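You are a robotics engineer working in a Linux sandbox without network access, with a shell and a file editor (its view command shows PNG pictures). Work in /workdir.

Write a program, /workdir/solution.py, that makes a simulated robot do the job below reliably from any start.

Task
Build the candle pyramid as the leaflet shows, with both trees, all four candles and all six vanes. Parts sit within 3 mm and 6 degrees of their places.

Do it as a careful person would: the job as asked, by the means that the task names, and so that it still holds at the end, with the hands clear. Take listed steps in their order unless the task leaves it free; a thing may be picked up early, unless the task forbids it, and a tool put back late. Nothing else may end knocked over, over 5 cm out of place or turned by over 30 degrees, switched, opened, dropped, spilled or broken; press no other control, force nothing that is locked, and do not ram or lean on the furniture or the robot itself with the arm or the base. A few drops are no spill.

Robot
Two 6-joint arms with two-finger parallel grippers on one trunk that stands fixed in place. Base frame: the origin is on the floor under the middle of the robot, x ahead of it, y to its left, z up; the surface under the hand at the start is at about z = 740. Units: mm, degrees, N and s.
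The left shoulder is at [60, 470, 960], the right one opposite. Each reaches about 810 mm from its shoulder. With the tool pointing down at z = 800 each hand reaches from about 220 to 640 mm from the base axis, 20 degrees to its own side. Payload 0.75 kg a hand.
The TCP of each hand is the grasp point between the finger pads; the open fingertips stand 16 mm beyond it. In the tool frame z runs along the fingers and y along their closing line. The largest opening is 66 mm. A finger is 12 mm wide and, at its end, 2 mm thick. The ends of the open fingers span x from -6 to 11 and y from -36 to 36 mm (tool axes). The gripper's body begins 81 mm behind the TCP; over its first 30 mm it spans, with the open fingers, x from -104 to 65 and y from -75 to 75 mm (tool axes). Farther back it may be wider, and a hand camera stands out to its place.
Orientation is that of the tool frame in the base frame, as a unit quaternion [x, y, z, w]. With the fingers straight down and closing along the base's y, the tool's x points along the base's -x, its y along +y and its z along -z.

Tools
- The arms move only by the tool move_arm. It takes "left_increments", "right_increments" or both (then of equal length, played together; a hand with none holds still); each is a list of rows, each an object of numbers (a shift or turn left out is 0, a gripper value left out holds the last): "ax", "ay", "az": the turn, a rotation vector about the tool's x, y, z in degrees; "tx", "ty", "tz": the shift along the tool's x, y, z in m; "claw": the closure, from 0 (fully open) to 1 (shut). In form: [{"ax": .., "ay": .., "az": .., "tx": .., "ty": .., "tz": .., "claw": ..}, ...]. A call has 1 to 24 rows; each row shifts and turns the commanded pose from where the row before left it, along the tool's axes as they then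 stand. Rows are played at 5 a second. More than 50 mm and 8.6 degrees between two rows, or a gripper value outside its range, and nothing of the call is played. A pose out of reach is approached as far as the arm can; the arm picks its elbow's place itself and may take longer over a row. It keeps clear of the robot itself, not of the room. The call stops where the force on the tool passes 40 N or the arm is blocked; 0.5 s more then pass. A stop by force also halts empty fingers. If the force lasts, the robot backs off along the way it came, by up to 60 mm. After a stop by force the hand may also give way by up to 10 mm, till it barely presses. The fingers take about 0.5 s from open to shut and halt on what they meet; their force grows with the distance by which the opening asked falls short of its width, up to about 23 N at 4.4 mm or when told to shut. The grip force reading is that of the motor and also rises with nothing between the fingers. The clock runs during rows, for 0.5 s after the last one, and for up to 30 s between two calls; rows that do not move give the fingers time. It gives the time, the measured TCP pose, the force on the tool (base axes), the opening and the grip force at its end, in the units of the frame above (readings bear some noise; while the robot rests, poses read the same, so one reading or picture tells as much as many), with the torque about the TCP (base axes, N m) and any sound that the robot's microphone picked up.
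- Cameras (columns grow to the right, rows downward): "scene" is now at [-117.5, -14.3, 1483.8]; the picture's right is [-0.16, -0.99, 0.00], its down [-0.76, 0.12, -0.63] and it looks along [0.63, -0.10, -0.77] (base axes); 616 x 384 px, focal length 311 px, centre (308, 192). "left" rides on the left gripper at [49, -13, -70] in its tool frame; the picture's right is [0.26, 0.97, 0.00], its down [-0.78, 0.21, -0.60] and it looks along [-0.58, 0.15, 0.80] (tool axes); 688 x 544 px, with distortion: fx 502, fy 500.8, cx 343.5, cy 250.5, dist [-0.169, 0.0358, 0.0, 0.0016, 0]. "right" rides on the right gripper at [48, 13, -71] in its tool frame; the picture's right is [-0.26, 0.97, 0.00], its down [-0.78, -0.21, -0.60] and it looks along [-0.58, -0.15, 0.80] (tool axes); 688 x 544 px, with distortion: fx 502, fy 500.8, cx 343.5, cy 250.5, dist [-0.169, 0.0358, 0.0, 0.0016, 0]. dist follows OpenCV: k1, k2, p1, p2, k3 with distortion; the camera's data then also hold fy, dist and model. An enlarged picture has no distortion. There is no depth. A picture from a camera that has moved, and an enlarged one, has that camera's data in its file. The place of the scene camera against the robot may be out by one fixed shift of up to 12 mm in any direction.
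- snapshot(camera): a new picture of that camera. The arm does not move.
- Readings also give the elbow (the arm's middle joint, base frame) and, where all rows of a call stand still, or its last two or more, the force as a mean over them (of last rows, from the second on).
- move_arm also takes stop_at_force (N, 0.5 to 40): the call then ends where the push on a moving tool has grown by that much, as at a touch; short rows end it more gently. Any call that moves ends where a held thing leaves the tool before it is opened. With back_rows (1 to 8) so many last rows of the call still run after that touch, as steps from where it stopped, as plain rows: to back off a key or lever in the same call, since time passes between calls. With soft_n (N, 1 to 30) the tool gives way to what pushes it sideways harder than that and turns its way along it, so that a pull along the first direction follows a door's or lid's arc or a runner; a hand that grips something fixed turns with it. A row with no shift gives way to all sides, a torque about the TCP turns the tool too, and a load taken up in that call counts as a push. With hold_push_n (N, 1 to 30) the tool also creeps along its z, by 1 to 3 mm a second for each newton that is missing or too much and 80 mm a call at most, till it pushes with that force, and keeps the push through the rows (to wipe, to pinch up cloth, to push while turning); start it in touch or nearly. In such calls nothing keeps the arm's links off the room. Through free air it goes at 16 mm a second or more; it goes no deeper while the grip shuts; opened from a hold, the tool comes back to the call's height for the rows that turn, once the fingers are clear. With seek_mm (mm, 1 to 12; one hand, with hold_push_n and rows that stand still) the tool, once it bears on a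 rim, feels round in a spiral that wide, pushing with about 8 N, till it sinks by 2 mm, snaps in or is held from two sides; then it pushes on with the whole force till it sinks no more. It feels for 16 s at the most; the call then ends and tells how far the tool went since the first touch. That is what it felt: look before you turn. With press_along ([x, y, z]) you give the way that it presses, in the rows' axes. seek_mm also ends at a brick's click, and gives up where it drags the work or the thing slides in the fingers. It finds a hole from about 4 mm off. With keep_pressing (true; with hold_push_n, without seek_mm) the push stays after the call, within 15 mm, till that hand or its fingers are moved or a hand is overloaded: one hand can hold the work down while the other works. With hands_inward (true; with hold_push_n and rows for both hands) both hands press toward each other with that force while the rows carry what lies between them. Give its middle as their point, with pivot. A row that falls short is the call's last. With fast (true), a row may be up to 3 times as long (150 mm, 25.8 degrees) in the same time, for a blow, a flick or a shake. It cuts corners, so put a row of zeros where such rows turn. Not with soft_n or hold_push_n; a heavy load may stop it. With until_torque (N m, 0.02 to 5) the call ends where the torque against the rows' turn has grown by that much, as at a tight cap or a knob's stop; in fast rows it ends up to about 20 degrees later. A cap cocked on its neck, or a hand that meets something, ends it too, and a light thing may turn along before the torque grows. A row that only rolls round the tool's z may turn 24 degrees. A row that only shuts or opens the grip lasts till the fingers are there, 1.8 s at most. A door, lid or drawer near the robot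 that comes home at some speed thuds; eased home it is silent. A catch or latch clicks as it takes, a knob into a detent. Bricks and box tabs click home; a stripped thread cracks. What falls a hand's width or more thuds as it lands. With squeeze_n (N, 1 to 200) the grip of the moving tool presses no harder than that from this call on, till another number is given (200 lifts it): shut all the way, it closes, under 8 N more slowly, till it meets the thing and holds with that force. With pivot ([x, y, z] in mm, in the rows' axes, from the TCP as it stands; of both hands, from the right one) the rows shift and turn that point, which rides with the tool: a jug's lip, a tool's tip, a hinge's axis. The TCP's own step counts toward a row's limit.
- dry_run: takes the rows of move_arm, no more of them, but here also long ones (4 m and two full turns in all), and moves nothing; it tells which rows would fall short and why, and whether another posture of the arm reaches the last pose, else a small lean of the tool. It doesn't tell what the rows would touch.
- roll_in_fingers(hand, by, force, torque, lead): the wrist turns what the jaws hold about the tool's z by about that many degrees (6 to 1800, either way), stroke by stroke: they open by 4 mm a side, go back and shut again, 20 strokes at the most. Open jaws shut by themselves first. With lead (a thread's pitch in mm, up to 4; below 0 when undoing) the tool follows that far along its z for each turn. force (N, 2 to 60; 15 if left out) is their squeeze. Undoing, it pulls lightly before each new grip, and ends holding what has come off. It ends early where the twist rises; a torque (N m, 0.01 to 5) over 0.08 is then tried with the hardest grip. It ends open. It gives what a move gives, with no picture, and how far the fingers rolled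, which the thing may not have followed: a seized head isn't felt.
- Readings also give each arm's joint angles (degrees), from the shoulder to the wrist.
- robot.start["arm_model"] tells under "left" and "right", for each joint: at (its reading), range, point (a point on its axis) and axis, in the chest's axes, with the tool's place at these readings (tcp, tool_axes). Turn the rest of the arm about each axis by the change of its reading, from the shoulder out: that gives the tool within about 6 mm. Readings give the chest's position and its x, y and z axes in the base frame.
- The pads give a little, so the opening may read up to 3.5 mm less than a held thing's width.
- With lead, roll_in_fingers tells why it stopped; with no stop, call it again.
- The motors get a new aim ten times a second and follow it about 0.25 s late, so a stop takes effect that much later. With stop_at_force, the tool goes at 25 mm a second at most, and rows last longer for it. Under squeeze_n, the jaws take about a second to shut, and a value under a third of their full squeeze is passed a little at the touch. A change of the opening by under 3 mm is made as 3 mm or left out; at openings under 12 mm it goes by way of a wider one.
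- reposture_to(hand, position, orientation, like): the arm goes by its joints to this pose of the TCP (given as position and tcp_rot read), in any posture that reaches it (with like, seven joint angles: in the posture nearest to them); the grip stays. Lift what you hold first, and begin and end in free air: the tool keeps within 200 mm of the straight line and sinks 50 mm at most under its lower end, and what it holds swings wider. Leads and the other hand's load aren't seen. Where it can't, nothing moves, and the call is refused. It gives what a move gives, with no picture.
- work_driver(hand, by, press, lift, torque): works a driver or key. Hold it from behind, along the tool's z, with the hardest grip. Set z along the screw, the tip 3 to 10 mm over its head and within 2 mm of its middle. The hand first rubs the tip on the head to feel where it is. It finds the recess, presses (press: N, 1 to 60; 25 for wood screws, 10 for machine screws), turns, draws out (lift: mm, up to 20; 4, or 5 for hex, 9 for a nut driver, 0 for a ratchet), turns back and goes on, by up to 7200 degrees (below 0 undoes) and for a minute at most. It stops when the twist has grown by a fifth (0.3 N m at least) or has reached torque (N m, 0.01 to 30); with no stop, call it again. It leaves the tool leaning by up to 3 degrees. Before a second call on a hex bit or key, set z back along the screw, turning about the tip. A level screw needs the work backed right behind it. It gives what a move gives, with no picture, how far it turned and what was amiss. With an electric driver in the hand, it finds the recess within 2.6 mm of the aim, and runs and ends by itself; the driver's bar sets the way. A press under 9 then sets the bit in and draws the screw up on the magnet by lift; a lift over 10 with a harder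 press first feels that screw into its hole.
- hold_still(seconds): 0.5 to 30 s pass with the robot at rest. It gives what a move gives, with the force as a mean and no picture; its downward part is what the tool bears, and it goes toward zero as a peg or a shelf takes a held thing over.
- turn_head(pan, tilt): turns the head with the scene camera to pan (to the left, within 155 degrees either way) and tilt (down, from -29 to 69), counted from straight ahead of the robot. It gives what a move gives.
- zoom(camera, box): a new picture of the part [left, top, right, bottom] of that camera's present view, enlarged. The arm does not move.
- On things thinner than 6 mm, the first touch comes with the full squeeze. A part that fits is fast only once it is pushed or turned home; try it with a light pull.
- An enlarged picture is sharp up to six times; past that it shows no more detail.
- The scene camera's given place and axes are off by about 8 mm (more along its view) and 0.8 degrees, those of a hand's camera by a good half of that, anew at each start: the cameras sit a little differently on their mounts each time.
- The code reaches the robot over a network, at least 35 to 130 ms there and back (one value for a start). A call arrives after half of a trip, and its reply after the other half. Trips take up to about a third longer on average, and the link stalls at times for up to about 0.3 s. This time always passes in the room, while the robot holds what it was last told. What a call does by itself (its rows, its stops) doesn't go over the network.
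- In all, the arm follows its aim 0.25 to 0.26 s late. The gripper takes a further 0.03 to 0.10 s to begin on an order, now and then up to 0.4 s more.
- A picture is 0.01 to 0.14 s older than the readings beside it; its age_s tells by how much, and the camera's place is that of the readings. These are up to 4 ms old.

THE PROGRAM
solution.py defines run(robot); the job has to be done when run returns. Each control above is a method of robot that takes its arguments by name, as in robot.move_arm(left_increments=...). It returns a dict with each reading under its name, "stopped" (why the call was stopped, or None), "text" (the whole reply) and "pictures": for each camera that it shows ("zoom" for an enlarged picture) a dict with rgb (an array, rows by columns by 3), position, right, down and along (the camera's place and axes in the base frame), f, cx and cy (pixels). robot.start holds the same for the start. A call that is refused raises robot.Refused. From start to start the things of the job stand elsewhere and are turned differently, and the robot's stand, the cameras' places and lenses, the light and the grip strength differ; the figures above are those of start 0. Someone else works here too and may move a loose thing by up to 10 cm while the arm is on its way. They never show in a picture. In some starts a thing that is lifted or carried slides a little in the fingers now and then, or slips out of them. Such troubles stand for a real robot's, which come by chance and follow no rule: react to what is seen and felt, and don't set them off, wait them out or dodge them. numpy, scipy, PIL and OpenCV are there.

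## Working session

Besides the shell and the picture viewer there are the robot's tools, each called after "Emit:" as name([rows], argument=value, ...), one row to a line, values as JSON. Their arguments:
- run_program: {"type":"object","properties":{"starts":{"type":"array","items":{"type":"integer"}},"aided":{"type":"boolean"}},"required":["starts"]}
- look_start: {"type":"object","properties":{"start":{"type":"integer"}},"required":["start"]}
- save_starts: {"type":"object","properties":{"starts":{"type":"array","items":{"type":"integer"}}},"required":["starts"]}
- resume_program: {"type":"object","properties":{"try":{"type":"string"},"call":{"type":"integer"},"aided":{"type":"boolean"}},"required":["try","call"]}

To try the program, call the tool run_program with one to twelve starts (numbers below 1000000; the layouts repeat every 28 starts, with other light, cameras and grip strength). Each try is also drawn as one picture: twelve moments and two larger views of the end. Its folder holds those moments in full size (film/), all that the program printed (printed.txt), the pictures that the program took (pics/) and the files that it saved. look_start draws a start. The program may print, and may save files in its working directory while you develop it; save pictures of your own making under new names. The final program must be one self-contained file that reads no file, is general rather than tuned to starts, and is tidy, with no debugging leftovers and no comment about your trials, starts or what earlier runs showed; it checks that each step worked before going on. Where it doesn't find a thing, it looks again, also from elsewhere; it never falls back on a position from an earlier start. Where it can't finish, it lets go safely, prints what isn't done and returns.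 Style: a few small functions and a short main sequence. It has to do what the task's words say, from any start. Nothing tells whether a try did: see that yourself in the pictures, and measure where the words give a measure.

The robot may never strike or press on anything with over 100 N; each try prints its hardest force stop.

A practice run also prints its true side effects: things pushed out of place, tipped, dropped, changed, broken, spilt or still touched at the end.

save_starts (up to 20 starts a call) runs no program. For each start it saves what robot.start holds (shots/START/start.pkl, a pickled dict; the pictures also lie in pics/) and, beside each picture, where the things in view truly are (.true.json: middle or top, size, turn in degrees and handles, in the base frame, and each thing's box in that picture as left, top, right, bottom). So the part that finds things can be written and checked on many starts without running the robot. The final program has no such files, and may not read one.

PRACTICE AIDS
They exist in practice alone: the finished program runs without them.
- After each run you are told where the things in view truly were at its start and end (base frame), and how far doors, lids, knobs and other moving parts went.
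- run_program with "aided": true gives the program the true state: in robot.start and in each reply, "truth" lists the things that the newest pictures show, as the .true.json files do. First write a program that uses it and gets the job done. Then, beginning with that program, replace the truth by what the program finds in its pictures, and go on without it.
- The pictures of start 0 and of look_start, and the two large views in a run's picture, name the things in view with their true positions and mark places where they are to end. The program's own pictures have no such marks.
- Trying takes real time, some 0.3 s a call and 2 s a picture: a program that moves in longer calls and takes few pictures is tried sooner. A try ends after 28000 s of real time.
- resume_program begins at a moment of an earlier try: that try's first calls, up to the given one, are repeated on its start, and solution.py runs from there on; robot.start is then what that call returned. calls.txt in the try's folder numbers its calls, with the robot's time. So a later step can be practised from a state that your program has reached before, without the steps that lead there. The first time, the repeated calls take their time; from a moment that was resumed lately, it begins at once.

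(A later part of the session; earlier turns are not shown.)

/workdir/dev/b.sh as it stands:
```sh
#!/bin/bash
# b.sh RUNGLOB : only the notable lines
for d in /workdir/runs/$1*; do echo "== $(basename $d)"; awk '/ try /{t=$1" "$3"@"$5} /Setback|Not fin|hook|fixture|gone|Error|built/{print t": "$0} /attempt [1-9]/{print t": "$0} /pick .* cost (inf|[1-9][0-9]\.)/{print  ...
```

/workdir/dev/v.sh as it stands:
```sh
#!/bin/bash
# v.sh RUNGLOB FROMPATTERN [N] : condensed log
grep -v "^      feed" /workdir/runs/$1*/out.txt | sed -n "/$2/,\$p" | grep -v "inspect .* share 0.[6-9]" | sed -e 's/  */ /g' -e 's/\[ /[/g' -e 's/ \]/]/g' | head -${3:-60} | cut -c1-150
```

```bash
cd /workdir && cat dev/rec.py; cat src/f_arm.py
```

```text
# ---- dev recorder
import pickle as _pk, time as _tm, traceback as _tb
np.set_printoptions(precision=2,suppress=True,linewidth=220)
class Rec:
    def __init__(s,robot):
        s._r=robot; s.start=robot.start; s.Refused=robot.Refused; s.log=[s._strip('start',{},robot.start)]; s.tag=None
    def _strip(s,name,k,r):
        d={a:b for a,b in r.items() if a!='pictures'}
        if r.get('pictures'): d['pictures']={c:{**p,'rgb':cv2.imencode('.png',p['rgb'],[cv2.IMWRITE_PNG_COMPRESSION,1])[1].tobytes()} for c,p in r['pictures'].items()}
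        d['call']=name; d['args']=k; d['tag']=getattr(s,'tag',None) if 'tag' in s.__dict__ else None; return d
    def __getattr__(s,name):
        def f(**k):
            r=getattr(s._r,name)(**k); s.log.append(s._strip(name,k,r)); return r
        return f
    def save(s): _pk.dump(s.log,open('log.pkl','wb'))
def recorded(fn):
    def run(robot):
        r=Rec(robot); t=_tm.process_time()
        so=_sys.stdout; _sys.stdout=f=open('out.txt','w',buffering=1)
        try: fn(r)
        except Exception: _tb.print_exc(file=f)
        finally:
            _sys.stdout=so; f.close(); r.save(); L=open('out.txt').read().splitlines()
            print('\n'.join([l[:110] for l in L if l.startswith('Setback')][:6]+[l[:150] for l in L[-1:]])); print('calls',len(r.log),'cpu',round(_tm.process_time()-t),'MB',__import__('resource').getrusage(0).ru_maxrss//1000)
    return run
import sys as _sys, types as _ty, os as _os
_m=_ty.ModuleType('sol'); _sys.modules['sol']=_m
for _k,_v in list(globals().items()):
    if isinstance(_v,type) and _v.__module__==Rec.__module__ and _k!='Rec': _v.__module__='sol'; setattr(_m,_k,_v)
class _P(_pk.Pickler):
    def persistent_id(s,o):
        if isinstance(o,Rec): return ('robot',)
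        if isinstance(o,np.ndarray) and o.ndim==3 and o.size>300000: return ('rgb',cv2.imencode('.png',np.clip(o+.5,0,255).astype(np.uint8),[cv2.IMWRITE_PNG_COMPRESSION,1])[1].tobytes())
        if isinstance(o,list):
            for k,v in SHAPES.items():
                if o is v: return ('shape',k)
class _U(_pk.Unpickler):
    robot=None
    def persistent_load(s,p): return s.robot if p[0]=='robot' else SHAPES[p[1]] if p[0]=='shape' else cv2.imdecode(np.frombuffer(p[1],np.uint8),1).astype(np.float32)
world_of=[None]
def callno(w): world_of[0]=w; return len(w.robot.log)-1+getattr(w,'call0',0)
def dump_state(w,name):
    _P(open(f'state_{name}.pkl','wb')).dump((callno(w),w)); print('STATE',name,'call',callno(w))
def restore_state(robot,path):
    u=_U(open(path,'rb')); u.robot=robot; c,w=u.load(); w.call0=c; return w
def show(w,tag,pictures,focus=None):
    import os; os.makedirs('ov',exist_ok=True); ims=[]; t0=_tm.process_time()
    for p in pictures:
        im=np.clip(p.rgb*1.3,0,255).astype(np.uint8); eye=p.camera.position; bodies=w.things+p.grippers
        for b in bodies:
            if not in_view(p,b) or b.name in('leaflet','link','palm') or (focus is not None and np.linalg.norm(b.centre-focus.centre)>b.radius+focus.radius+20): continue
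            X=carry(b.pose,np.vstack([s.edges(carry(inverse(b.pose),eye),5/p.scale(b.centre)) for s in b.solids])[:,:3]); X=X[(X-eye)@p.camera.pose[:3,2]>20]; X=X[p.shows(p.project(X))]
            if not len(X): continue
            X=X[cast([o for o in bodies if in_view(p,o)],eye,unit(X-eye))[0]>np.linalg.norm(X-eye,axis=1)-2]; q=np.rint(p.project(X)).astype(int)
            for a,c in ((0,0),(0,1),(1,0),(1,1)): im[q[:,1]+a,q[:,0]+c]=(0,255,255) if b is focus else (255,0,255)
        ims.append(cv2.resize(im,None,fx=480/im.shape[0],fy=480/im.shape[0],interpolation=cv2.INTER_AREA))
    _P(open(f"ov/{callno(w):04d}_{tag}.pkl",'wb')).dump((w,pictures,focus))
    cv2.imwrite(f"ov/{callno(w):04d}_{tag}.jpg",np.hstack([cv2.resize(i,(i.shape[1],480)) for i in ims])[...,::-1],[cv2.IMWRITE_JPEG_QUALITY,88])


# ---------------------------------------------------------------- arms

WIDEST, GIVE = 66.0, 4.5


def gripper_bodies(opening, parent=None):
    return [Body("palm", SHAPES["palm"], np.eye(4), parent),
            Body("finger", SHAPES["left finger"], shift(y=opening / 2), parent),
            Body("finger", SHAPES["right finger"], shift(y=-opening / 2), parent)]


class Stance(Frame):
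    """A hand as it stood at one reading, with its camera and its gripper."""

    def __init__(self, arm, joints, opening):
        super().__init__(np.eye(4))
        self.arm, self.joints, self.drift = arm, joints, arm.stance.drift if arm.stance else np.zeros(6)
        self.camera = Frame(arm.mount, self)
        self.gripper = gripper_bodies(opening, self)
        poses = arm.true.links(joints + arm.errors)
        self.bodies = self.gripper + [Body("link", SHAPES["upper arm"], poses[1]), Body("link", SHAPES["forearm"], poses[2])]
        self.update()

    def update(self):
        self.local = nudged(self.arm.true.tool(self.joints + self.arm.errors), self.drift)
        self.camera.local = self.arm.mount


class Friction:
    """Learns how far each joint trails its command.

    The lag is a sum of an unknown offset of the commanded pose, a sag under the arm's weight, half of
    the friction's band against the way that the joint moves, and a rest that changes with the posture.
    """
    NOISE = np.array([0.06, 0.09, 0.16, 0.17, 0.15, 0.18])

    def __init__(self, linkage, joints):
        self.linkage, self.anchor = linkage, linkage.tool(joints)[:3, 3]
        self.state = np.r_[np.zeros(6), np.ones(7), np.zeros(6)]
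        self.doubt = np.diag(np.r_[3, 3, 10, 1, 1, 0.4, 0.1, np.full(6, 0.15), self.NOISE / 2] ** 2)

    def terms(self, q, ways):
        poses = self.linkage.links(q)
        masses = [poses[2][:3, 3], poses[3][:3, 3], carry(poses[6], [-15, 0, -110]), poses[6][:3, 3]]
        elbow, wrist, hand, tool = (self.linkage.jacobian(q, point) for point in masses)
        weight = elbow[2] * [0, 0.033, 0, 0, 0, 0] + wrist[2] * [0, 0.116, 0.116, 0, 0, 0] + 0.163 * hand[2]
        band = np.abs(weight) * [0, 0.3, 0.15, 0, 0, 0] + [0.14, 0.05, 0.18, 0.16, 0.2, 0.15]
        return np.c_[np.linalg.solve(tool, lever(masses[3] - self.anchor)), weight * [0, 0.48, 0.26, 1.74, 1.14, 0],
                     np.diag(ways * band), np.eye(6)]

    def lag(self, q, ways):
        return self.terms(q, ways) @ self.state

    def learn(self, q, ways, lag, travel):
        fading = np.exp(-0.03 - travel / 20)
        self.state[-6:] *= fading
        self.doubt[-6:] *= fading
        self.doubt[:, -6:] *= fading
        self.doubt[-6:, -6:] += np.diag((1 - fading ** 2) * (0.7 * self.NOISE) ** 2)
        for k, terms, seen, noise, way in zip(range(-6, 0), self.terms(q, ways), lag, self.NOISE, ways):
            surprise = abs(way) * (seen - terms @ self.state)
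            self.doubt[k, k] += max(surprise ** 2 / 4 - terms @ self.doubt @ terms - noise ** 2, 0)
            gain = abs(way) * self.doubt @ terms / (terms @ self.doubt @ terms + noise ** 2)
            self.state += gain * surprise
            self.doubt -= np.outer(gain, terms @ self.doubt)


class Arm:
    """Knows where its hand truly is, and leads it there against the friction in the joints."""

    def __init__(self, robot, side, reply, shot):
        self.robot, self.side = robot, side
        self.load = self.stance = self.other = None
        self.nominal, self.true, self.errors = Linkage(side), Linkage(side), np.zeros(6)
        self.mount = inverse(self.nominal.tool(self.nominal.read(reply))) @ camera_pose(shot)
        self.rest = self.nominal.joints_for(shift(280, -540 * SIDES[side], 1100) @ turn("y", 180))
        self.note(reply)
        self.start_afresh()

    def start_afresh(self):
        """Takes the present pose for the commanded one, which the robot does not tell."""
        self.command, self.friction = self.stance.joints, Friction(self.nominal, self.stance.joints)

    @property
    def pose(self):
        return self.stance.pose

    @property
    def joints(self):
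        return self.stance.joints + self.errors

    def note(self, reply):
        self.opening, self.force = reply[self.side + "_opening"], np.array(reply[self.side + "_contact_force"])
        self.stance = Stance(self, self.nominal.read(reply), self.opening)
        if self.load is not None:
            self.load.parent = self.stance

    def joints_at(self, poses):
        """The true joint angles that put the hand at poses near its present one."""
        spin = Rotation.from_rotvec(-self.stance.drift[3:], degrees=True).as_matrix()
        poses = np.array(poses)
        poses[..., :3, :3], poses[..., :3, 3] = spin @ poses[..., :3, :3], poses[..., :3, 3] - self.stance.drift[:3]
        return self.true.joints_for(poses)

    def rows_to(self, command, stride, ease=False):
        way = np.linspace(self.command, command, 7)
        poses = self.nominal.tool(way)
        steps = np.array([offset(b, a) for a, b in zip(poses, poses[1:])])
        count = int(6 * max(np.linalg.norm(steps[:, :3], axis=1).max() / stride,
                            np.linalg.norm(steps[:, 3:], axis=1).max() / 7.5, np.abs(way[1] - way[0]).max() / 11)) + 1
        shares = np.r_[np.arange(count), [count - 0.45, count - 0.15] if ease and count > 1 else [], count] / count
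        poses, self.command = self.nominal.tool(way[0] + shares[:, None] * (command - way[0])), command
        steps = [offset(inverse(a) @ b, np.eye(4)) / [1000, 1000, 1000, 1, 1, 1] for a, b in zip(poses, poses[1:])]
        return [dict(zip(("tx", "ty", "tz", "ax", "ay", "az"), step.tolist())) for step in steps]

    def play(self, rows):
        for first in range(0, len(rows), 24):
            reply = self.robot.move_arm(**{self.side + "_increments": rows[first:first + 24]})
            self.note(reply)
            self.other.note(reply)
            if reply["stopped"]:
                self.start_afresh()
                raise Trouble(f"the {self.side} arm was stopped: {reply['stopped']}")

    def follow(self, path, free=True, stride=42.0):
        """Goes through joint angles. In free air it learns how the joints trail."""
        if not np.isfinite(path).all():
            raise Trouble(f"the {self.side} arm cannot reach there")
        rows, start = [], self.stance.joints
        last, path = start, np.array(path) - self.errors
        for k, joints in enumerate(path):
            ways = np.sign(joints - last) * (np.abs(joints - last) > (0.025, 0.025, 0.04, 0.1, 0.1, 0.1))
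            rows += self.rows_to(joints + self.friction.lag(joints, ways), stride, k == len(path) - 1)
            last = np.where(ways, joints, last)
        self.play(rows + [{}, {}])
        if free:
            now = self.stance.joints
            self.friction.learn(now, ways, self.command - now, np.abs(now - start).max())

    def line(self, goal, stride=8.0, free=True):
        """Goes straight to a pose near by."""
        step = offset(goal, self.pose)
        count = int(max(np.linalg.norm(step[:3]) / stride, np.linalg.norm(step[3:]) / 4)) + 1
        self.follow(self.joints_at([nudged(self.pose, step * (k + 1) / count) for k in range(count)]), free)

    def miss(self, goal, point=(0, 0, 0)):
        """The nudge about a point of the hand that is still wanting."""
        return offset(goal @ shift(*point), self.pose @ shift(*point))

    def settle(self, goal, point=(0, 0, 0), slack=(1.0, 1.0, 1.2), free=True):
        """Goes to a pose near by, and again if a point of the hand misses its place by more than the slack."""
        for _ in range(4):
            self.line(goal, free=free)
            print(f"      feed settle miss {self.miss(goal, point).round(1)}")  #D
            if np.linalg.norm(self.miss(goal, point)[:3] / slack) < 1:
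                break

    def feed(self, goal, way, point=(0, 0, 0), beyond=0.0, patience=3):
        """Steps along a way to a goal, or presses a little beyond it; gives how far short of the goal it stays.

        Where the hand or its load is held up, it keeps pressing lightly and works round the line in a small spiral.
        """
        aim = short = self.miss(goal, point)[:3] @ way
        aside, stalls = np.zeros(3), 0
        for step in (3, 2.5, 2.5, *[4] * 60):
            aim, before = max(aim - step, short - GIVE - min(stalls, 4) / 2, -beyond), short
            stir = 0.5 * np.sqrt(max(stalls - 1, 0)) * np.cross(way, turn("z", 137.5 * stalls)[:3, 0])
            self.line(shift(*aside + stir - way * aim) @ goal, free=False)
            miss = self.miss(goal, point)[:3]
            short = miss @ way
            print(f"      feed aim {aim:.1f} miss {self.miss(goal, point).round(1)} F {self.force}")  #D
            stalls = stalls + 1 if before - short < 0.7 and short - aim > 1.5 else 0
            aside = aside + 0.7 * (miss + stir - way * short) if short - aim > 1.8 else aside / 2
            if stalls > (patience if short > 2.5 else 1) or (aim == -beyond and short < 1.4):
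                break
        return short

    def has_lost_load(self):
        return self.load is not None and self.opening < min(self.held_opening - 1.0, 1.5)

    def check_load(self):
        if self.has_lost_load():
            raise Trouble(f"the {self.load.name} has slipped out of the fingers")

    def open_to(self, opening):
        self.play([{"claw": float(np.clip(1 - opening / WIDEST, 0, 1))}])


class Calibration:
    """The errors of an arm's joint readings, its camera's mount and its shoulder, as the unknown of a fit."""
    covariance = block_diag(2.5 ** 2 * np.eye(6), spread(3.5, 0.5), spread(3.5, [0.3, 0.3, 0.01]))

    def __init__(self, arm):
        self.arm, self.home, self.stances = arm, arm.mount, {}

    def add(self, stance, camera, doubt):
        """Takes in where the camera was found to be at one more stance."""
        self.stances[stance] = camera, np.diag(doubt ** -2.0)
        for _ in range(3):
            normal = np.linalg.inv(self.covariance)
            push = -normal @ self.strain()
            for each, (seen, weight) in self.stances.items():
                each.update()
                slopes = self.effect(each)
                normal += slopes.T @ weight @ slopes
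                push += slopes.T @ weight @ offset(seen, each.camera.pose)
            self.move(np.linalg.solve(normal, push))

    def effect(self, stance):
        """The nudge of the camera at a stance for a unit of each error."""
        eye, axes, linkage = stance.camera.position, stance.pose[:3, :3], self.arm.true
        return np.c_[linkage.jacobian(stance.joints + self.arm.errors, eye), block_diag(axes, axes),
                     lever(eye - linkage.shoulder[:3, 3])]

    def strain(self):
        arm = self.arm
        return np.r_[arm.errors, offset(arm.mount, self.home), offset(arm.true.shoulder, arm.nominal.shoulder)]

    def slopes(self, outline):
        stance = outline.picture.camera.parent
        if stance not in self.stances:
            return np.zeros((len(outline.points), len(self.covariance)))
        return outline.gradient(stance.camera) @ self.effect(stance)

    def move(self, step):
        arm = self.arm
        arm.errors, arm.mount = arm.errors + step[:6], nudged(arm.mount, step[6:12])
        arm.true.shoulder = nudged(arm.true.shoulder, step[12:])
        for stance in {*self.stances, arm.stance}:
            stance.update()


class Drift:
    """What is left of the error of one stance, as the unknown of a fit."""

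    def __init__(self, stance, covariance):
        self.stance, self.covariance = stance, covariance

    def strain(self):
        return self.stance.drift

    def slopes(self, outline):
        return outline.gradient(self.stance)

    def move(self, step):
        self.stance.drift = self.stance.drift + step
        self.stance.update()
```

```bash
cd /workdir && ls -la runs/033_start89/log.pkl; du -sh runs/033_start89/* | sort -h | tail -5; cat runs/033_start86/printed.txt | tail; dmesg 2>/dev/null | tail -5; df -h /workdir /tmp | cat; du -sh runs; free -m; cat /sys/fs/cgroup/memory.events /sys/fs/cgroup/memory.peak /sys/fs/cgroup/memory.max 2>/dev/null
```

```text
-rw-r--r-- 1 agent agent 190443786 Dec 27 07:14 runs/033_start89/log.pkl
3.7M	runs/033_start89/state_vane2.pkl
4.4M	runs/033_start89/state_vane1.pkl
180M	runs/033_start89/pics
182M	runs/033_start89/log.pkl
416M	runs/033_start89/ov
Filesystem      Size  Used Avail Use% Mounted on
/dev/vda        252G   12G   71G  14% /
/dev/vda        252G   12G   71G  14% /
9.5G	runs
               total        used        free      shared  buff/cache   available
Mem:            3984         372        3162          13         689        3612
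Swap:              0           0           0
```

```bash
cd /workdir && dev/b.sh 033 40
```

```text
== 033_start86
vane 1@954: pick vane cost 10.4 left at [8. -14. 7.] lean 41 width 13.2 open 29 skew 0
== 033_start89
candle 1@407: in hand share 0.59 moved [-0.3 -0.1 0.1 0.2 -0.1 -0.1] opening 12.6
candle 1@491: attempt 1 short 0.4
vane 1@943: standoff share 0.41 moved [0. -0.1 -0.3 -0.5 -0.1 -0.1]
vane 1@1102: pick vane cost 18.9 left at [22. 0. 22.] lean 28 width 11.8 open 28 skew 0
vane 1@1102: The pyramid is built.
== 033_start90
candle 1@476: Setback: the fingers did not close on the candle as expected
candle 2@498: Setback: the fingers did not close on the candle as expected
candle 3@533: Setback: the fingers did not close on the candle as expected
candle 4@574: Setback: the fingers did not close on the candle as expected
candle 5@608: Setback: the fingers did not close on the candle as expected
candle 6@639: attempt 1 short 0.7
shaft 1@795: attempt 1 short 63.7
shaft 1@795: attempt 2 short 42.2
shaft 1@795: attempt 3 short 0.5
vane 1@1133: standoff share 0.00 moved [-0. 0. 0. -0.1 -0. 0. ]
vane 1@1133: Setback: the vane is no longer where it was
vane 1@1226: attempt 1 short 15.8
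vane 1@1226: attempt 2 short -4.1
vane 1@1509: Setback: the fingers did not close on the vane as expected
vane 2@1532: in hand share 0.01 moved [10.4 -0. -5.3 -0. -8.4 0. ] opening 2.0
vane 2@1532: Setback: the vane is not in the hand as it should be
vane 3@1596: Setback: the right arm cannot reach there
vane 4@1597: Setback: the right arm cannot reach there
vane 5@1598: Setback: the right arm cannot reach there
vane 6@1639: Setback: the right arm was stopped: stopped in row 15 (right hand): the force on the tool passed its limit at 41 N (t
vane 7@1640: in hand share 0.57 moved [-0.3 0.1 0.6 1.2 2.7 -0.2] opening 10.7
vane 7@1640: Setback: the pyramid is not where it was
vane 8@1708: fixture base [23, 496, 254, 292] moved [-7. 66.6 0.3 0.1 -0.1 0.3]
vane 8@1708: fixture tray [9, 88, 88, 88] moved [0.5 10.4 0.7 -0. -0. 2.2]
vane 8@1708: gone vane -1479 0.12 at [660. -479. 759.]
vane 8@1708: Setback: the pyramid is not where it was
vane 9@1788: Setback: the pyramid is not where it was
vane 10@1810: Setback: the pyramid is not where it was
vane 11@1832: gone vane -1795 0.05 at [620. 400. 761.]
vane 11@1832: Setback: the pyramid is not where it was
vane 12@1906: Setback: the pyramid is not where it was
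vane 13@1928: Setback: the pyramid is not where it was
vane 14@1950: Setback: the pyramid is not where it was
vane 15@2047: Not finished: a vane could not be set in. Still to be set in: 2 x vane
== 033_start91
beam 1@554: Setback: the right arm was stopped: stopped in row 8 (right hand): the held thing left the tool; the commanded pose is
vane 1@975: in hand share 0.59 moved [-0.2 -0.2 -0.7 -0.5 3.9 -0.3] opening 10.9
vane 1@1060: Setback: there is no free way for the left arm
vane 2@1075: Setback: there is no free way for the left arm
vane 3@1075: Setback: there is no free way for the left arm
vane 4@1075: Setback: there is no free way for the left arm
vane 5@1075: Setback: there is no free way for the left arm
vane 6@1075: Setback: there is no free way for the left arm
vane 7@1075: Setback: there is no free way for the left arm
vane 8@1075: Setback: there is no free way for the left arm
vane 9@1075: Setback: there is no free way for the left arm
vane 10@1075: Setback: there is no free way for the left arm
vane 11@1075: Setback: there is no free way for the left arm
vane 12@1075: Setback: there is no free way for the left arm
vane 13@1075: Setback: there is no free way for the left arm
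vane 14@1075: Setback: there is no free way for the left arm
vane 15@1075: Not finished: a vane could not be set in. Still to be set in: 2 x vane
vane 15@1075: Setback: there is no free way for the left arm
== 033_start92
candle 1@476: fixture rack [87, 184, 183, 27] moved [-3. -0.8 0.6 -0.1 0. 0.3]
beam 1@537: in hand share 0.52 moved [-0.1 0.2 0. 0.3 -0.4 0.4] opening 24.9
beam 1@537: in hand share 0.49 moved [-7.4 0.2 2.7 0.4 0.2 -0.4] opening 24.9
beam 1@537: in hand share 0.59 moved [-10.2 0.1 -0.5 -0.2 -15. -0.5] opening 24.9
beam 1@537: attempt 1 short 1.6
beam 1@537: attempt 2 short 0.2
shaft 1@634: in hand share 0.20 moved [4. -0.2 -5.7 0.1 -96.4 -0. ] opening 4.5
shaft 1@634: Setback: the shaft is not in the hand as it should be
vane 1@1068: The pyramid is built.
== 033_start93
vane 1@911: Setback: the vane does not seem to sit in its place
vane 2@954: Setback: the left arm cannot reach there
vane 3@989: Setback: the pyramid is not where it was
vane 4@1012: Setback: the left arm cannot reach there
vane 5@1053: gone vane 224 0.04 at [500. 520. 759.]
vane 5@1053: Setback: the pyramid is not where it was
vane 6@1116: in hand share 0.58 moved [1. -0.9 -3.1 -0.5 -1.4 0.5] opening 13.0
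vane 6@1116: Setback: the pyramid is not where it was
vane 7@1179: Setback: the pyramid is not where it was
vane 8@1201: gone vane -2737 0.02 at [501. 561. 759.]
vane 8@1201: attempt 1 short 3.9
vane 8@1201: attempt 2 short 4.4
vane 8@1201: attempt 3 short 3.5
vane 8@1201: attempt 4 short 4.5
vane 8@1201: attempt 5 short 3.7
vane 8@1201: attempt 6 short 4.6
vane 8@1201: attempt 7 short 4.0
vane 8@1201: Setback: the vane does not go into its place
vane 9@1430: attempt 1 short 3.4
vane 9@1430: attempt 2 short 4.2
vane 9@1430: attempt 3 short 4.3
vane 9@1430: attempt 4 short 4.4
vane 9@1430: attempt 5 short 4.8
vane 9@1430: attempt 6 short 5.1
vane 9@1430: attempt 7 short 4.9
vane 9@1430: Setback: the vane does not go into its place
vane 10@1628: attempt 1 short 5.4
vane 10@1628: attempt 2 short 6.2
vane 10@1628: attempt 3 short 5.3
vane 10@1628: attempt 4 short 5.2
vane 10@1628: attempt 5 short 5.4
vane 10@1628: attempt 6 short 5.0
vane 10@1628: attempt 7 short 5.2
vane 10@1628: Setback: the vane does not go into its place
vane 11@1821: gone vane -67 0.15 at [340. 560. 760.]
vane 11@1821: attempt 1 short 5.6
vane 11@1821: attempt 2 short 4.8
vane 11@1821: attempt 3 short 5.6
vane 11@1821: attempt 4 short 5.5
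vane 11@1821: attempt 5 short 4.9
```

```bash
cd /workdir && dev/v.sh 033_start93 "STATE shaft1" 75
```

```text
STATE shaft1 call 674
hub try 1 call 685 cpu 231
 identify hub share 0.79 merit 1155/0 at [704.8 -299.8 767.2] tilt 1
 pick hub cost 0.0 right at [0. 0. 38.] lean 46 width 17.8 open 34 skew 0
 standoff share 0.89 moved [-0.2 -0. -0. 0. 0.3 -1.3]
 grasp miss [-0.6 0.2 0. -0.2 0.1 0.] opening 16.4 width 17.8
 in hand share 0.74 moved [1.1 -0.2 0.6 -0.5 -0.3 -0.2] opening 16.4
 place cost 0.0 right open 34
 in hand share 0.60 moved [-1.1 -0.3 1.2 -0.1 1.4 1.] opening 16.4
 aim all 0.89 share 0.65 carrier 0.90 in hand [-0.1 -0.1 0.3 -0.4 -0.2 0.6] seat [0. -0.3 -0. 0. 0.1 -0.] drift [-0.4 0.6 -0.2 -0. 0. 0.]
 attempt 0 short -0.9
 in hand share 0.68 moved [-0.2 -0.1 0.4 -0. -1.4 -1.1] opening 16.4
 aim all 0.89 share 0.76 carrier 1.00 in hand [0.1 0. -0. 0.1 -1.1 -0.5] seat [0.5 0.1 -0. -0. 0.1 0.] drift [-0.5 0.5 -0.3 -0. 0. -0.]
 before release off seat [0.5 0.7 -0.9 -0.3 -0.6 0.] misfit 0.47
 after release share 0.76 off seat [0.1 1.2 -0.6 -1.2 -0.3 -0.]
STATE hub1 call 731
vane try 1 call 742 cpu 255
 identify vane share 0.91 merit 1335/1126 at [502.5 470.5 754.4] tilt 76
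 identify vane share 0.97 merit 1332/1027 at [352.4 369.8 755.8] tilt 49
 identify vane share 0.94 merit 814/608 at [667.8 303. 752.6] tilt 77
 identify vane share 0.99 merit 951/833 at [520.9 229.3 768.4] tilt 2
 identify vane share 0.96 merit 955/655 at [251.4 0.9 750.4] tilt 76
 identify vane share 0.93 merit 1084/803 at [338.9 506. 749.8] tilt 76
 pick vane cost 1.3 left at [7. 0. 22.] lean 28 width 11.8 open 28 skew 0
 standoff share 0.87 moved [-0.1 -0.4 -0. -2.7 -0.7 -0.1]
 grasp miss [0. 0.6 0.8 0.2 0. -0.2] opening 11.2 width 11.8
 in hand share 0.89 moved [-1. -0.1 1.1 -1.7 -0.7 0.7] opening 10.9
 place cost 0.5 left open 28
 in hand share 0.86 moved [0.1 0. -0.3 0.4 0.2 -0.3] opening 10.9
 aim all 0.81 share 0.90 carrier 0.75 in hand [-0.1 0.1 -0.8 0.5 0.4 -0.3] seat [0.2 0.7 -0.9 -0.1 0.4 2.5] drift [0.1 -0.2 -0.2 -0. -0. -0.]
 attempt 0 short -0.9
 in hand share 0.81 moved [-1.3 -0.1 -0.2 -0.2 2.3 -0.1] opening 10.9
 spin hub share 0.56 by 1
 spin hub share 0.56 by 1
 aim all 0.74 share 0.86 carrier 0.69 in hand [0.4 -0.2 -0.9 0.2 2. -0.2] seat [-0.8 2.7 -0.2 -0.6 0.6 2.1] drift [0.8 -0.3 -0.6 0. -0.1 -0.]
 before release off seat [-0.6 -0.8 -0.4 -0.1 1. -2.] misfit 0.42
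 after release share 0.87 off seat [-0.3 -0.4 0.2 -0.5 2.6 -1.8]
STATE vane1 call 805
vane try 1 call 805 cpu 307
 pick vane cost 4.3 left at [16. -14. 7.] lean 42 width 13.2 open 29 skew 0
 standoff share 0.79 moved [0. 0. 0.1 -0. 0.1 -0.]
 grasp miss [-0.9 -0.1 0.5 -0.2 0.1 -0.1] opening 13.0 width 13.2
 in hand share 0.69 moved [0.4 0.3 0.4 -0.9 -1.3 -0.6] opening 13.0
 place cost 2.7 left open 30
 in hand share 0.79 moved [-0.5 -0.8 -0.4 0.3 2.1 0.5] opening 13.0
 aim all 0.85 share 0.96 carrier 0.79 in hand [-0. -0.6 -0.5 -0.5 2.1 0.4] seat [-0.3 -0.3 0.1 -0.5 0.2 -0.2] drift [0.1 -0.1 0.1 -0. 0. -0.]
 attempt 0 short -0.8
 in hand share 0.94 moved [-0. -0.2 0.1 -0.3 -0.1 0.4] opening 13.0
 aim all 0.82 share 0.93 carrier 0.65 in hand [-0.2 -0.1 0.1 -0.3 -0.1 0.3] seat [-0.7 -1.9 -0.3 0.5 -1.1 2.8] drift [0. -0.3 0.2 0. 0. 0.]
 before release off seat [0.2 1.1 -0.3 -0.6 0.1 -2.9] misfit 0.43
 after release share 0.93 off seat [-0.3 1.1 -0. 1.3 -1.9 -3.8]
STATE vane2 call 848
vane try 1 call 848 cpu 332
 pick vane cost 4.4 left at [87. -11. 1.] lean 46 width 2.7 open 19 skew 0
 standoff share 0.96 moved [-0.1 -0. 0.1 -0.2 0. -0.]
 grasp miss [-1. -0.2 -1.4 0.1 0.2 0.] opening 2.1 width 2.7
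 in hand share 0.94 moved [0. 0.1 0.2 0.2 0.2 -0.3] opening 2.1
 pass cost 4.3 direct 17.0 (array([16., -0., 22.]), array([300., -160., 1010.]))
 in hand share 0.80 moved [0.2 -0. 0.2 0. -0.7 0.3] opening 2.1
 meeting share 0.91 drift [-0.5 -0. -0.1 -0. -0. 0.]
 grasp miss [-1.3 1.5 -0. 0.1 0.1 0.] opening 10.9 width 11.8
 in hand share 0.86 moved [-0.3 0. 0.8 -0. 0.4 -0.5] opening 10.9
 place cost 0.4 right open 28
 in hand share 0.70 moved [0.1 0.1 -0. -0.5 -0.2 0.9] opening 10.9
 aim all 0.84 share 0.78 carrier 0.72 in hand [-0.3 -0.1 -0.4 -0.4 -0. 0.5] seat [-0.6 -0. -0.1 -0.1 0.3 -0.4] drift [-0.3 0.3 -0.4 0. -0. -0.]
 attempt 0 short -1.2
 in hand share 0.74 moved [0.3 -0.1 -0.1 -0.4 -0.4 0.2] opening 10.9
 aim all 0.85 share 0.85 carrier 0.78 in hand [0.3 -0.2 -0.5 -0.6 -0.1 0.2] seat [1.5 0.7 -0.6 0.9 -0.2 2.5] drift [-0.2 0.5 -0.8 -0. 0. 0.]
 before release off seat [-0.7 1.1 -0.7 0.1 0.9 -2.9] misfit 0.57
 after release share 0.88 off seat [-1.1 0.6 0. 2.4 -0.3 -4.2]
STATE vane3 call 911
vane try 1 call 911 cpu 362
 pick vane cost 4.7 left at [16. -16. 7.] lean 20 width 13.2 open 29 skew 0
 standoff share 0.84 moved [0. 0. 0. 0. 0. 0.]
 grasp miss [-0.7 0.1 0. 0.1 0.1 0.] opening 13.0 width 13.2
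```

View /workdir/runs/033_start93/film.png

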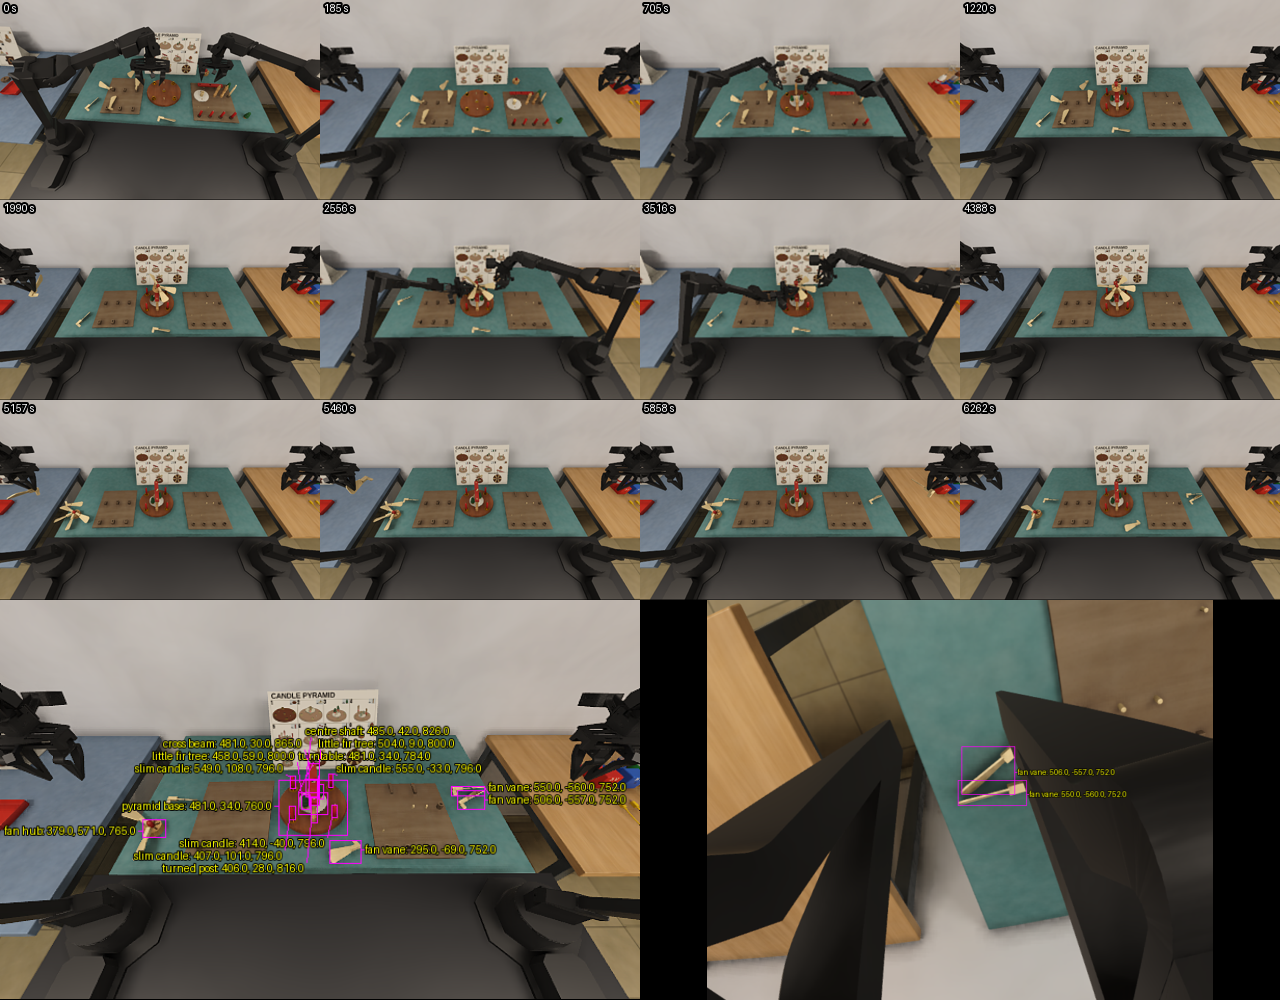

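```bash
cd /workdir && sed -n '/STATE vane3/,/vane try 2/p' runs/033_start93/out.txt | sed -e 's/  */ /g' | cut -c1-150; ls runs/033_start93/ov/*.jpg | awk -F/ '{print $4}' | awk -F_ '$1>900 && $1<1000' | tr '\n' ' '; cat dev/ovs.py
```

```text
STATE vane3 call 911
vane try 1 call 911 cpu 362
 pick vane cost 4.7 left at [ 16. -16. 7.] lean 20 width 13.2 open 29 skew 0
 standoff share 0.84 moved [0. 0. 0. 0. 0. 0.]
 feed settle miss [ 0.1 0.5 -1.3 -0.1 0.5 -0.1]
 feed aim 3.9 miss [-1.9 -1.1 -3.3 -0.1 -0.3 -0.3] F [16.3 0.6 -6.1]
 feed aim 1.4 miss [-1.6 0.1 -2.6 -0.2 -0.1 -0.1] F [13.1 0. -4.6]
 feed aim -0.0 miss [-0.7 0.1 0. 0.1 0.2 0.1] F [11. -0.6 -0.7]
 grasp miss [-0.7 0.1 0. 0.1 0.1 0. ] opening 13.0 width 13.2
 in hand share 0.95 moved [-0.7 -0. 0.1 -0.4 0.3 -0.1] opening 13.0
 place cost 2.6 left open 30
 in hand share 0.67 moved [-0.1 -0.6 -0.6 -0.4 -0.1 0.7] opening 13.0
 aim all 0.83 share 0.90 carrier 0.75 in hand [ 0.5 -0.5 -0.6 -1. 0.3 0.2] seat [ 0.1 -0.1 -0.3 -0. 0.2 -0.8] drift [ 0.2 -0.5 0. -0. -0. 0. ]
 feed settle miss [-1.2 1.6 -2.3 0.1 0.4 0.1]
 feed settle miss [ 0.1 -0.2 1.7 -0.1 -0.2 -0. ]
 feed settle miss [-0.5 0. -2.5 0.2 0.1 0. ]
 feed settle miss [ 0.4 -0.3 1.6 -0.1 -0.5 -0.2]
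 feed aim 18.4 miss [ 0.2 0.3 -19. 0. -0.2 -0.2] F [-16.4 7.4 4.6]
 feed aim 15.9 miss [ 0.5 0.5 -17.6 0.1 0. -0.1] F [-12.2 4.9 4. ]
 feed aim 13.4 miss [ 0.3 0.3 -14.1 0. -0.2 -0.2] F [-15.7 7. 4.2]
 feed aim 9.6 miss [ 0.5 0.2 -10. 0. -0.2 -0.2] F [-12.7 6.7 3.3]
 feed aim 5.6 miss [ 0.5 0.3 -8.4 0.3 0.2 -0.2] F [-3.7 1.9 4.1]
 feed aim 4.0 miss [ 0.2 0.2 -4.4 0. -0.3 -0.2] F [-16.6 7.5 4.6]
 feed aim -0.0 miss [-0.3 0.5 -1.6 0.2 -0.1 -0.2] F [-16.7 7.7 5.4]
 feed aim -2.9 miss [-0.8 0.7 -1.3 0.3 0.2 -0.1] F [-16.5 8. 5.8]
 feed aim -3.7 miss [-0.4 -0.3 -1. 0.6 0.2 -0. ] F [ 2.5 -2.5 4.7]
 attempt 0 short 1.0
 in hand share 0.90 moved [ 0.3 0.4 -0.2 0.2 -0.2 -0.2] opening 13.0
 aim all 0.78 share 0.91 carrier 0.70 in hand [-0.3 0.4 0.2 0.2 -0.2 -0.2] seat [-0.8 -0. -0.6 -1.8 -0.9 2.7] drift [ 0.1 -0.2 0. 0. -0. 0. ]
 before release off seat [ 1.4 0.4 1.2 1.1 0.9 -2.5] misfit 0.71
 spin hub share 0.81 by -12
 after release share 0.97 off seat [ 0.6 1.1 3.9 -2. -2.3 -4.6]
Setback: the vane does not seem to sit in its place
vane try 2 call 954 cpu 386
0905_aim_vane.jpg 0905_grip_vane.jpg 0911_seated_vane.jpg 0915_standoff_vane.jpg 0925_grip_vane.jpg 0932_aim_vane.jpg 0932_grip_vane.jpg 0948_aim_vane.jpg 0948_grip_vane.jpg 0954_seated_vane.jpg 0965_stock.jpg 0969_locate_vane.jpg 0972_standoff_vane.jpg 0982_grip_vane.jpg 0989_aim_vane.jpg 0989_grip_vane.jpg 0996_grip_vane.jpg "ovs.py RUNGLOB PATTERN... : sheet of overlay jpgs"
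import sys,glob,numpy as np
from PIL import Image,ImageDraw
fs=[f for p in sys.argv[2:] for f in sorted(glob.glob(f'/workdir/runs/{sys.argv[1]}*/ov/{p}*.jpg'))]
ims=[Image.open(f) for f in fs]; k=1 if len(ims)<3 else .75
ims=[i.resize((int(i.width*k),int(i.height*k)),Image.LANCZOS) for i in ims]
x=y=0; pos=[]
for i in ims:
    if x and x+i.width>2100: x=0;y+=i.height+2
    pos.append((x,y)); x+=i.width+4
M=Image.new('RGB',(max(p[0]+i.width for p,i in zip(pos,ims)),y+ims[0].height))
for p,i,f in zip(pos,ims,fs): ImageDraw.Draw(i).text((3,3),f.split('/')[-1],fill=(255,255,0)); M.paste(i,p)
M.save('/workdir/pics/a.png'); print(len(fs),M.size)
```

```bash
cd /workdir && python dev/ovs.py 033_start93 0948_aim 0954_seated 0969_loc 0972 0982 0989_aim; sed -n '/vane try 2 call 954/,/vane try 4/p' runs/033_start93/out.txt | grep -v feed | sed -e 's/  */ /g' | cut -c1-150
```

```text
6 (1467, 1808)
vane try 2 call 954 cpu 386
 identify vane share 0.98 merit 699/625 at [443.5 87.4 911.8] tilt 5
 pick vane cost 1.1 left at [16. -0. 20.] lean 20 width 11.8 open 28 skew 0
 standoff share 0.98 moved [-0.1 -0.1 0.1 -0.1 -0. -0.1]
 grasp miss [-0.1 -0.1 1.3 -0. -0.1 -0.1] opening 10.9 width 11.8
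 in hand share 0.82 moved [ 0.2 0.2 -0.3 0.5 -0.4 -0.1] opening 10.9
 place cost 1.0 left open 28
 in hand share 0.70 moved [ 0. -0.1 0.1 -0.5 -0.2 0. ] opening 10.9
 spin hub share 0.08 by 1
 spin hub share 0.11 by 138
 aim all 0.41 share 0.76 carrier 0.19 in hand [ 0.3 -0.1 -0.4 -0.2 0.2 -0. ] seat [ 7.2 -33.8 0.8 -5.6 1.5 138.4] drift [-0. -0.2 -0.1 -0. 0. -0. ]
Setback: the left arm cannot reach there
vane try 3 call 989 cpu 418
 in hand share 0.73 moved [-0.4 0.6 2.3 -0.9 -0.2 0.2] opening 10.9
 place cost 0.1 left open 28
 in hand share 0.74 moved [-0.1 -0.3 -1.7 0.2 0. -0.6] opening 10.9
 spin hub share 0.07 by 25
 spin hub share 0.07 by 31
Setback: the pyramid is not where it was
vane try 4 call 1012 cpu 437
```

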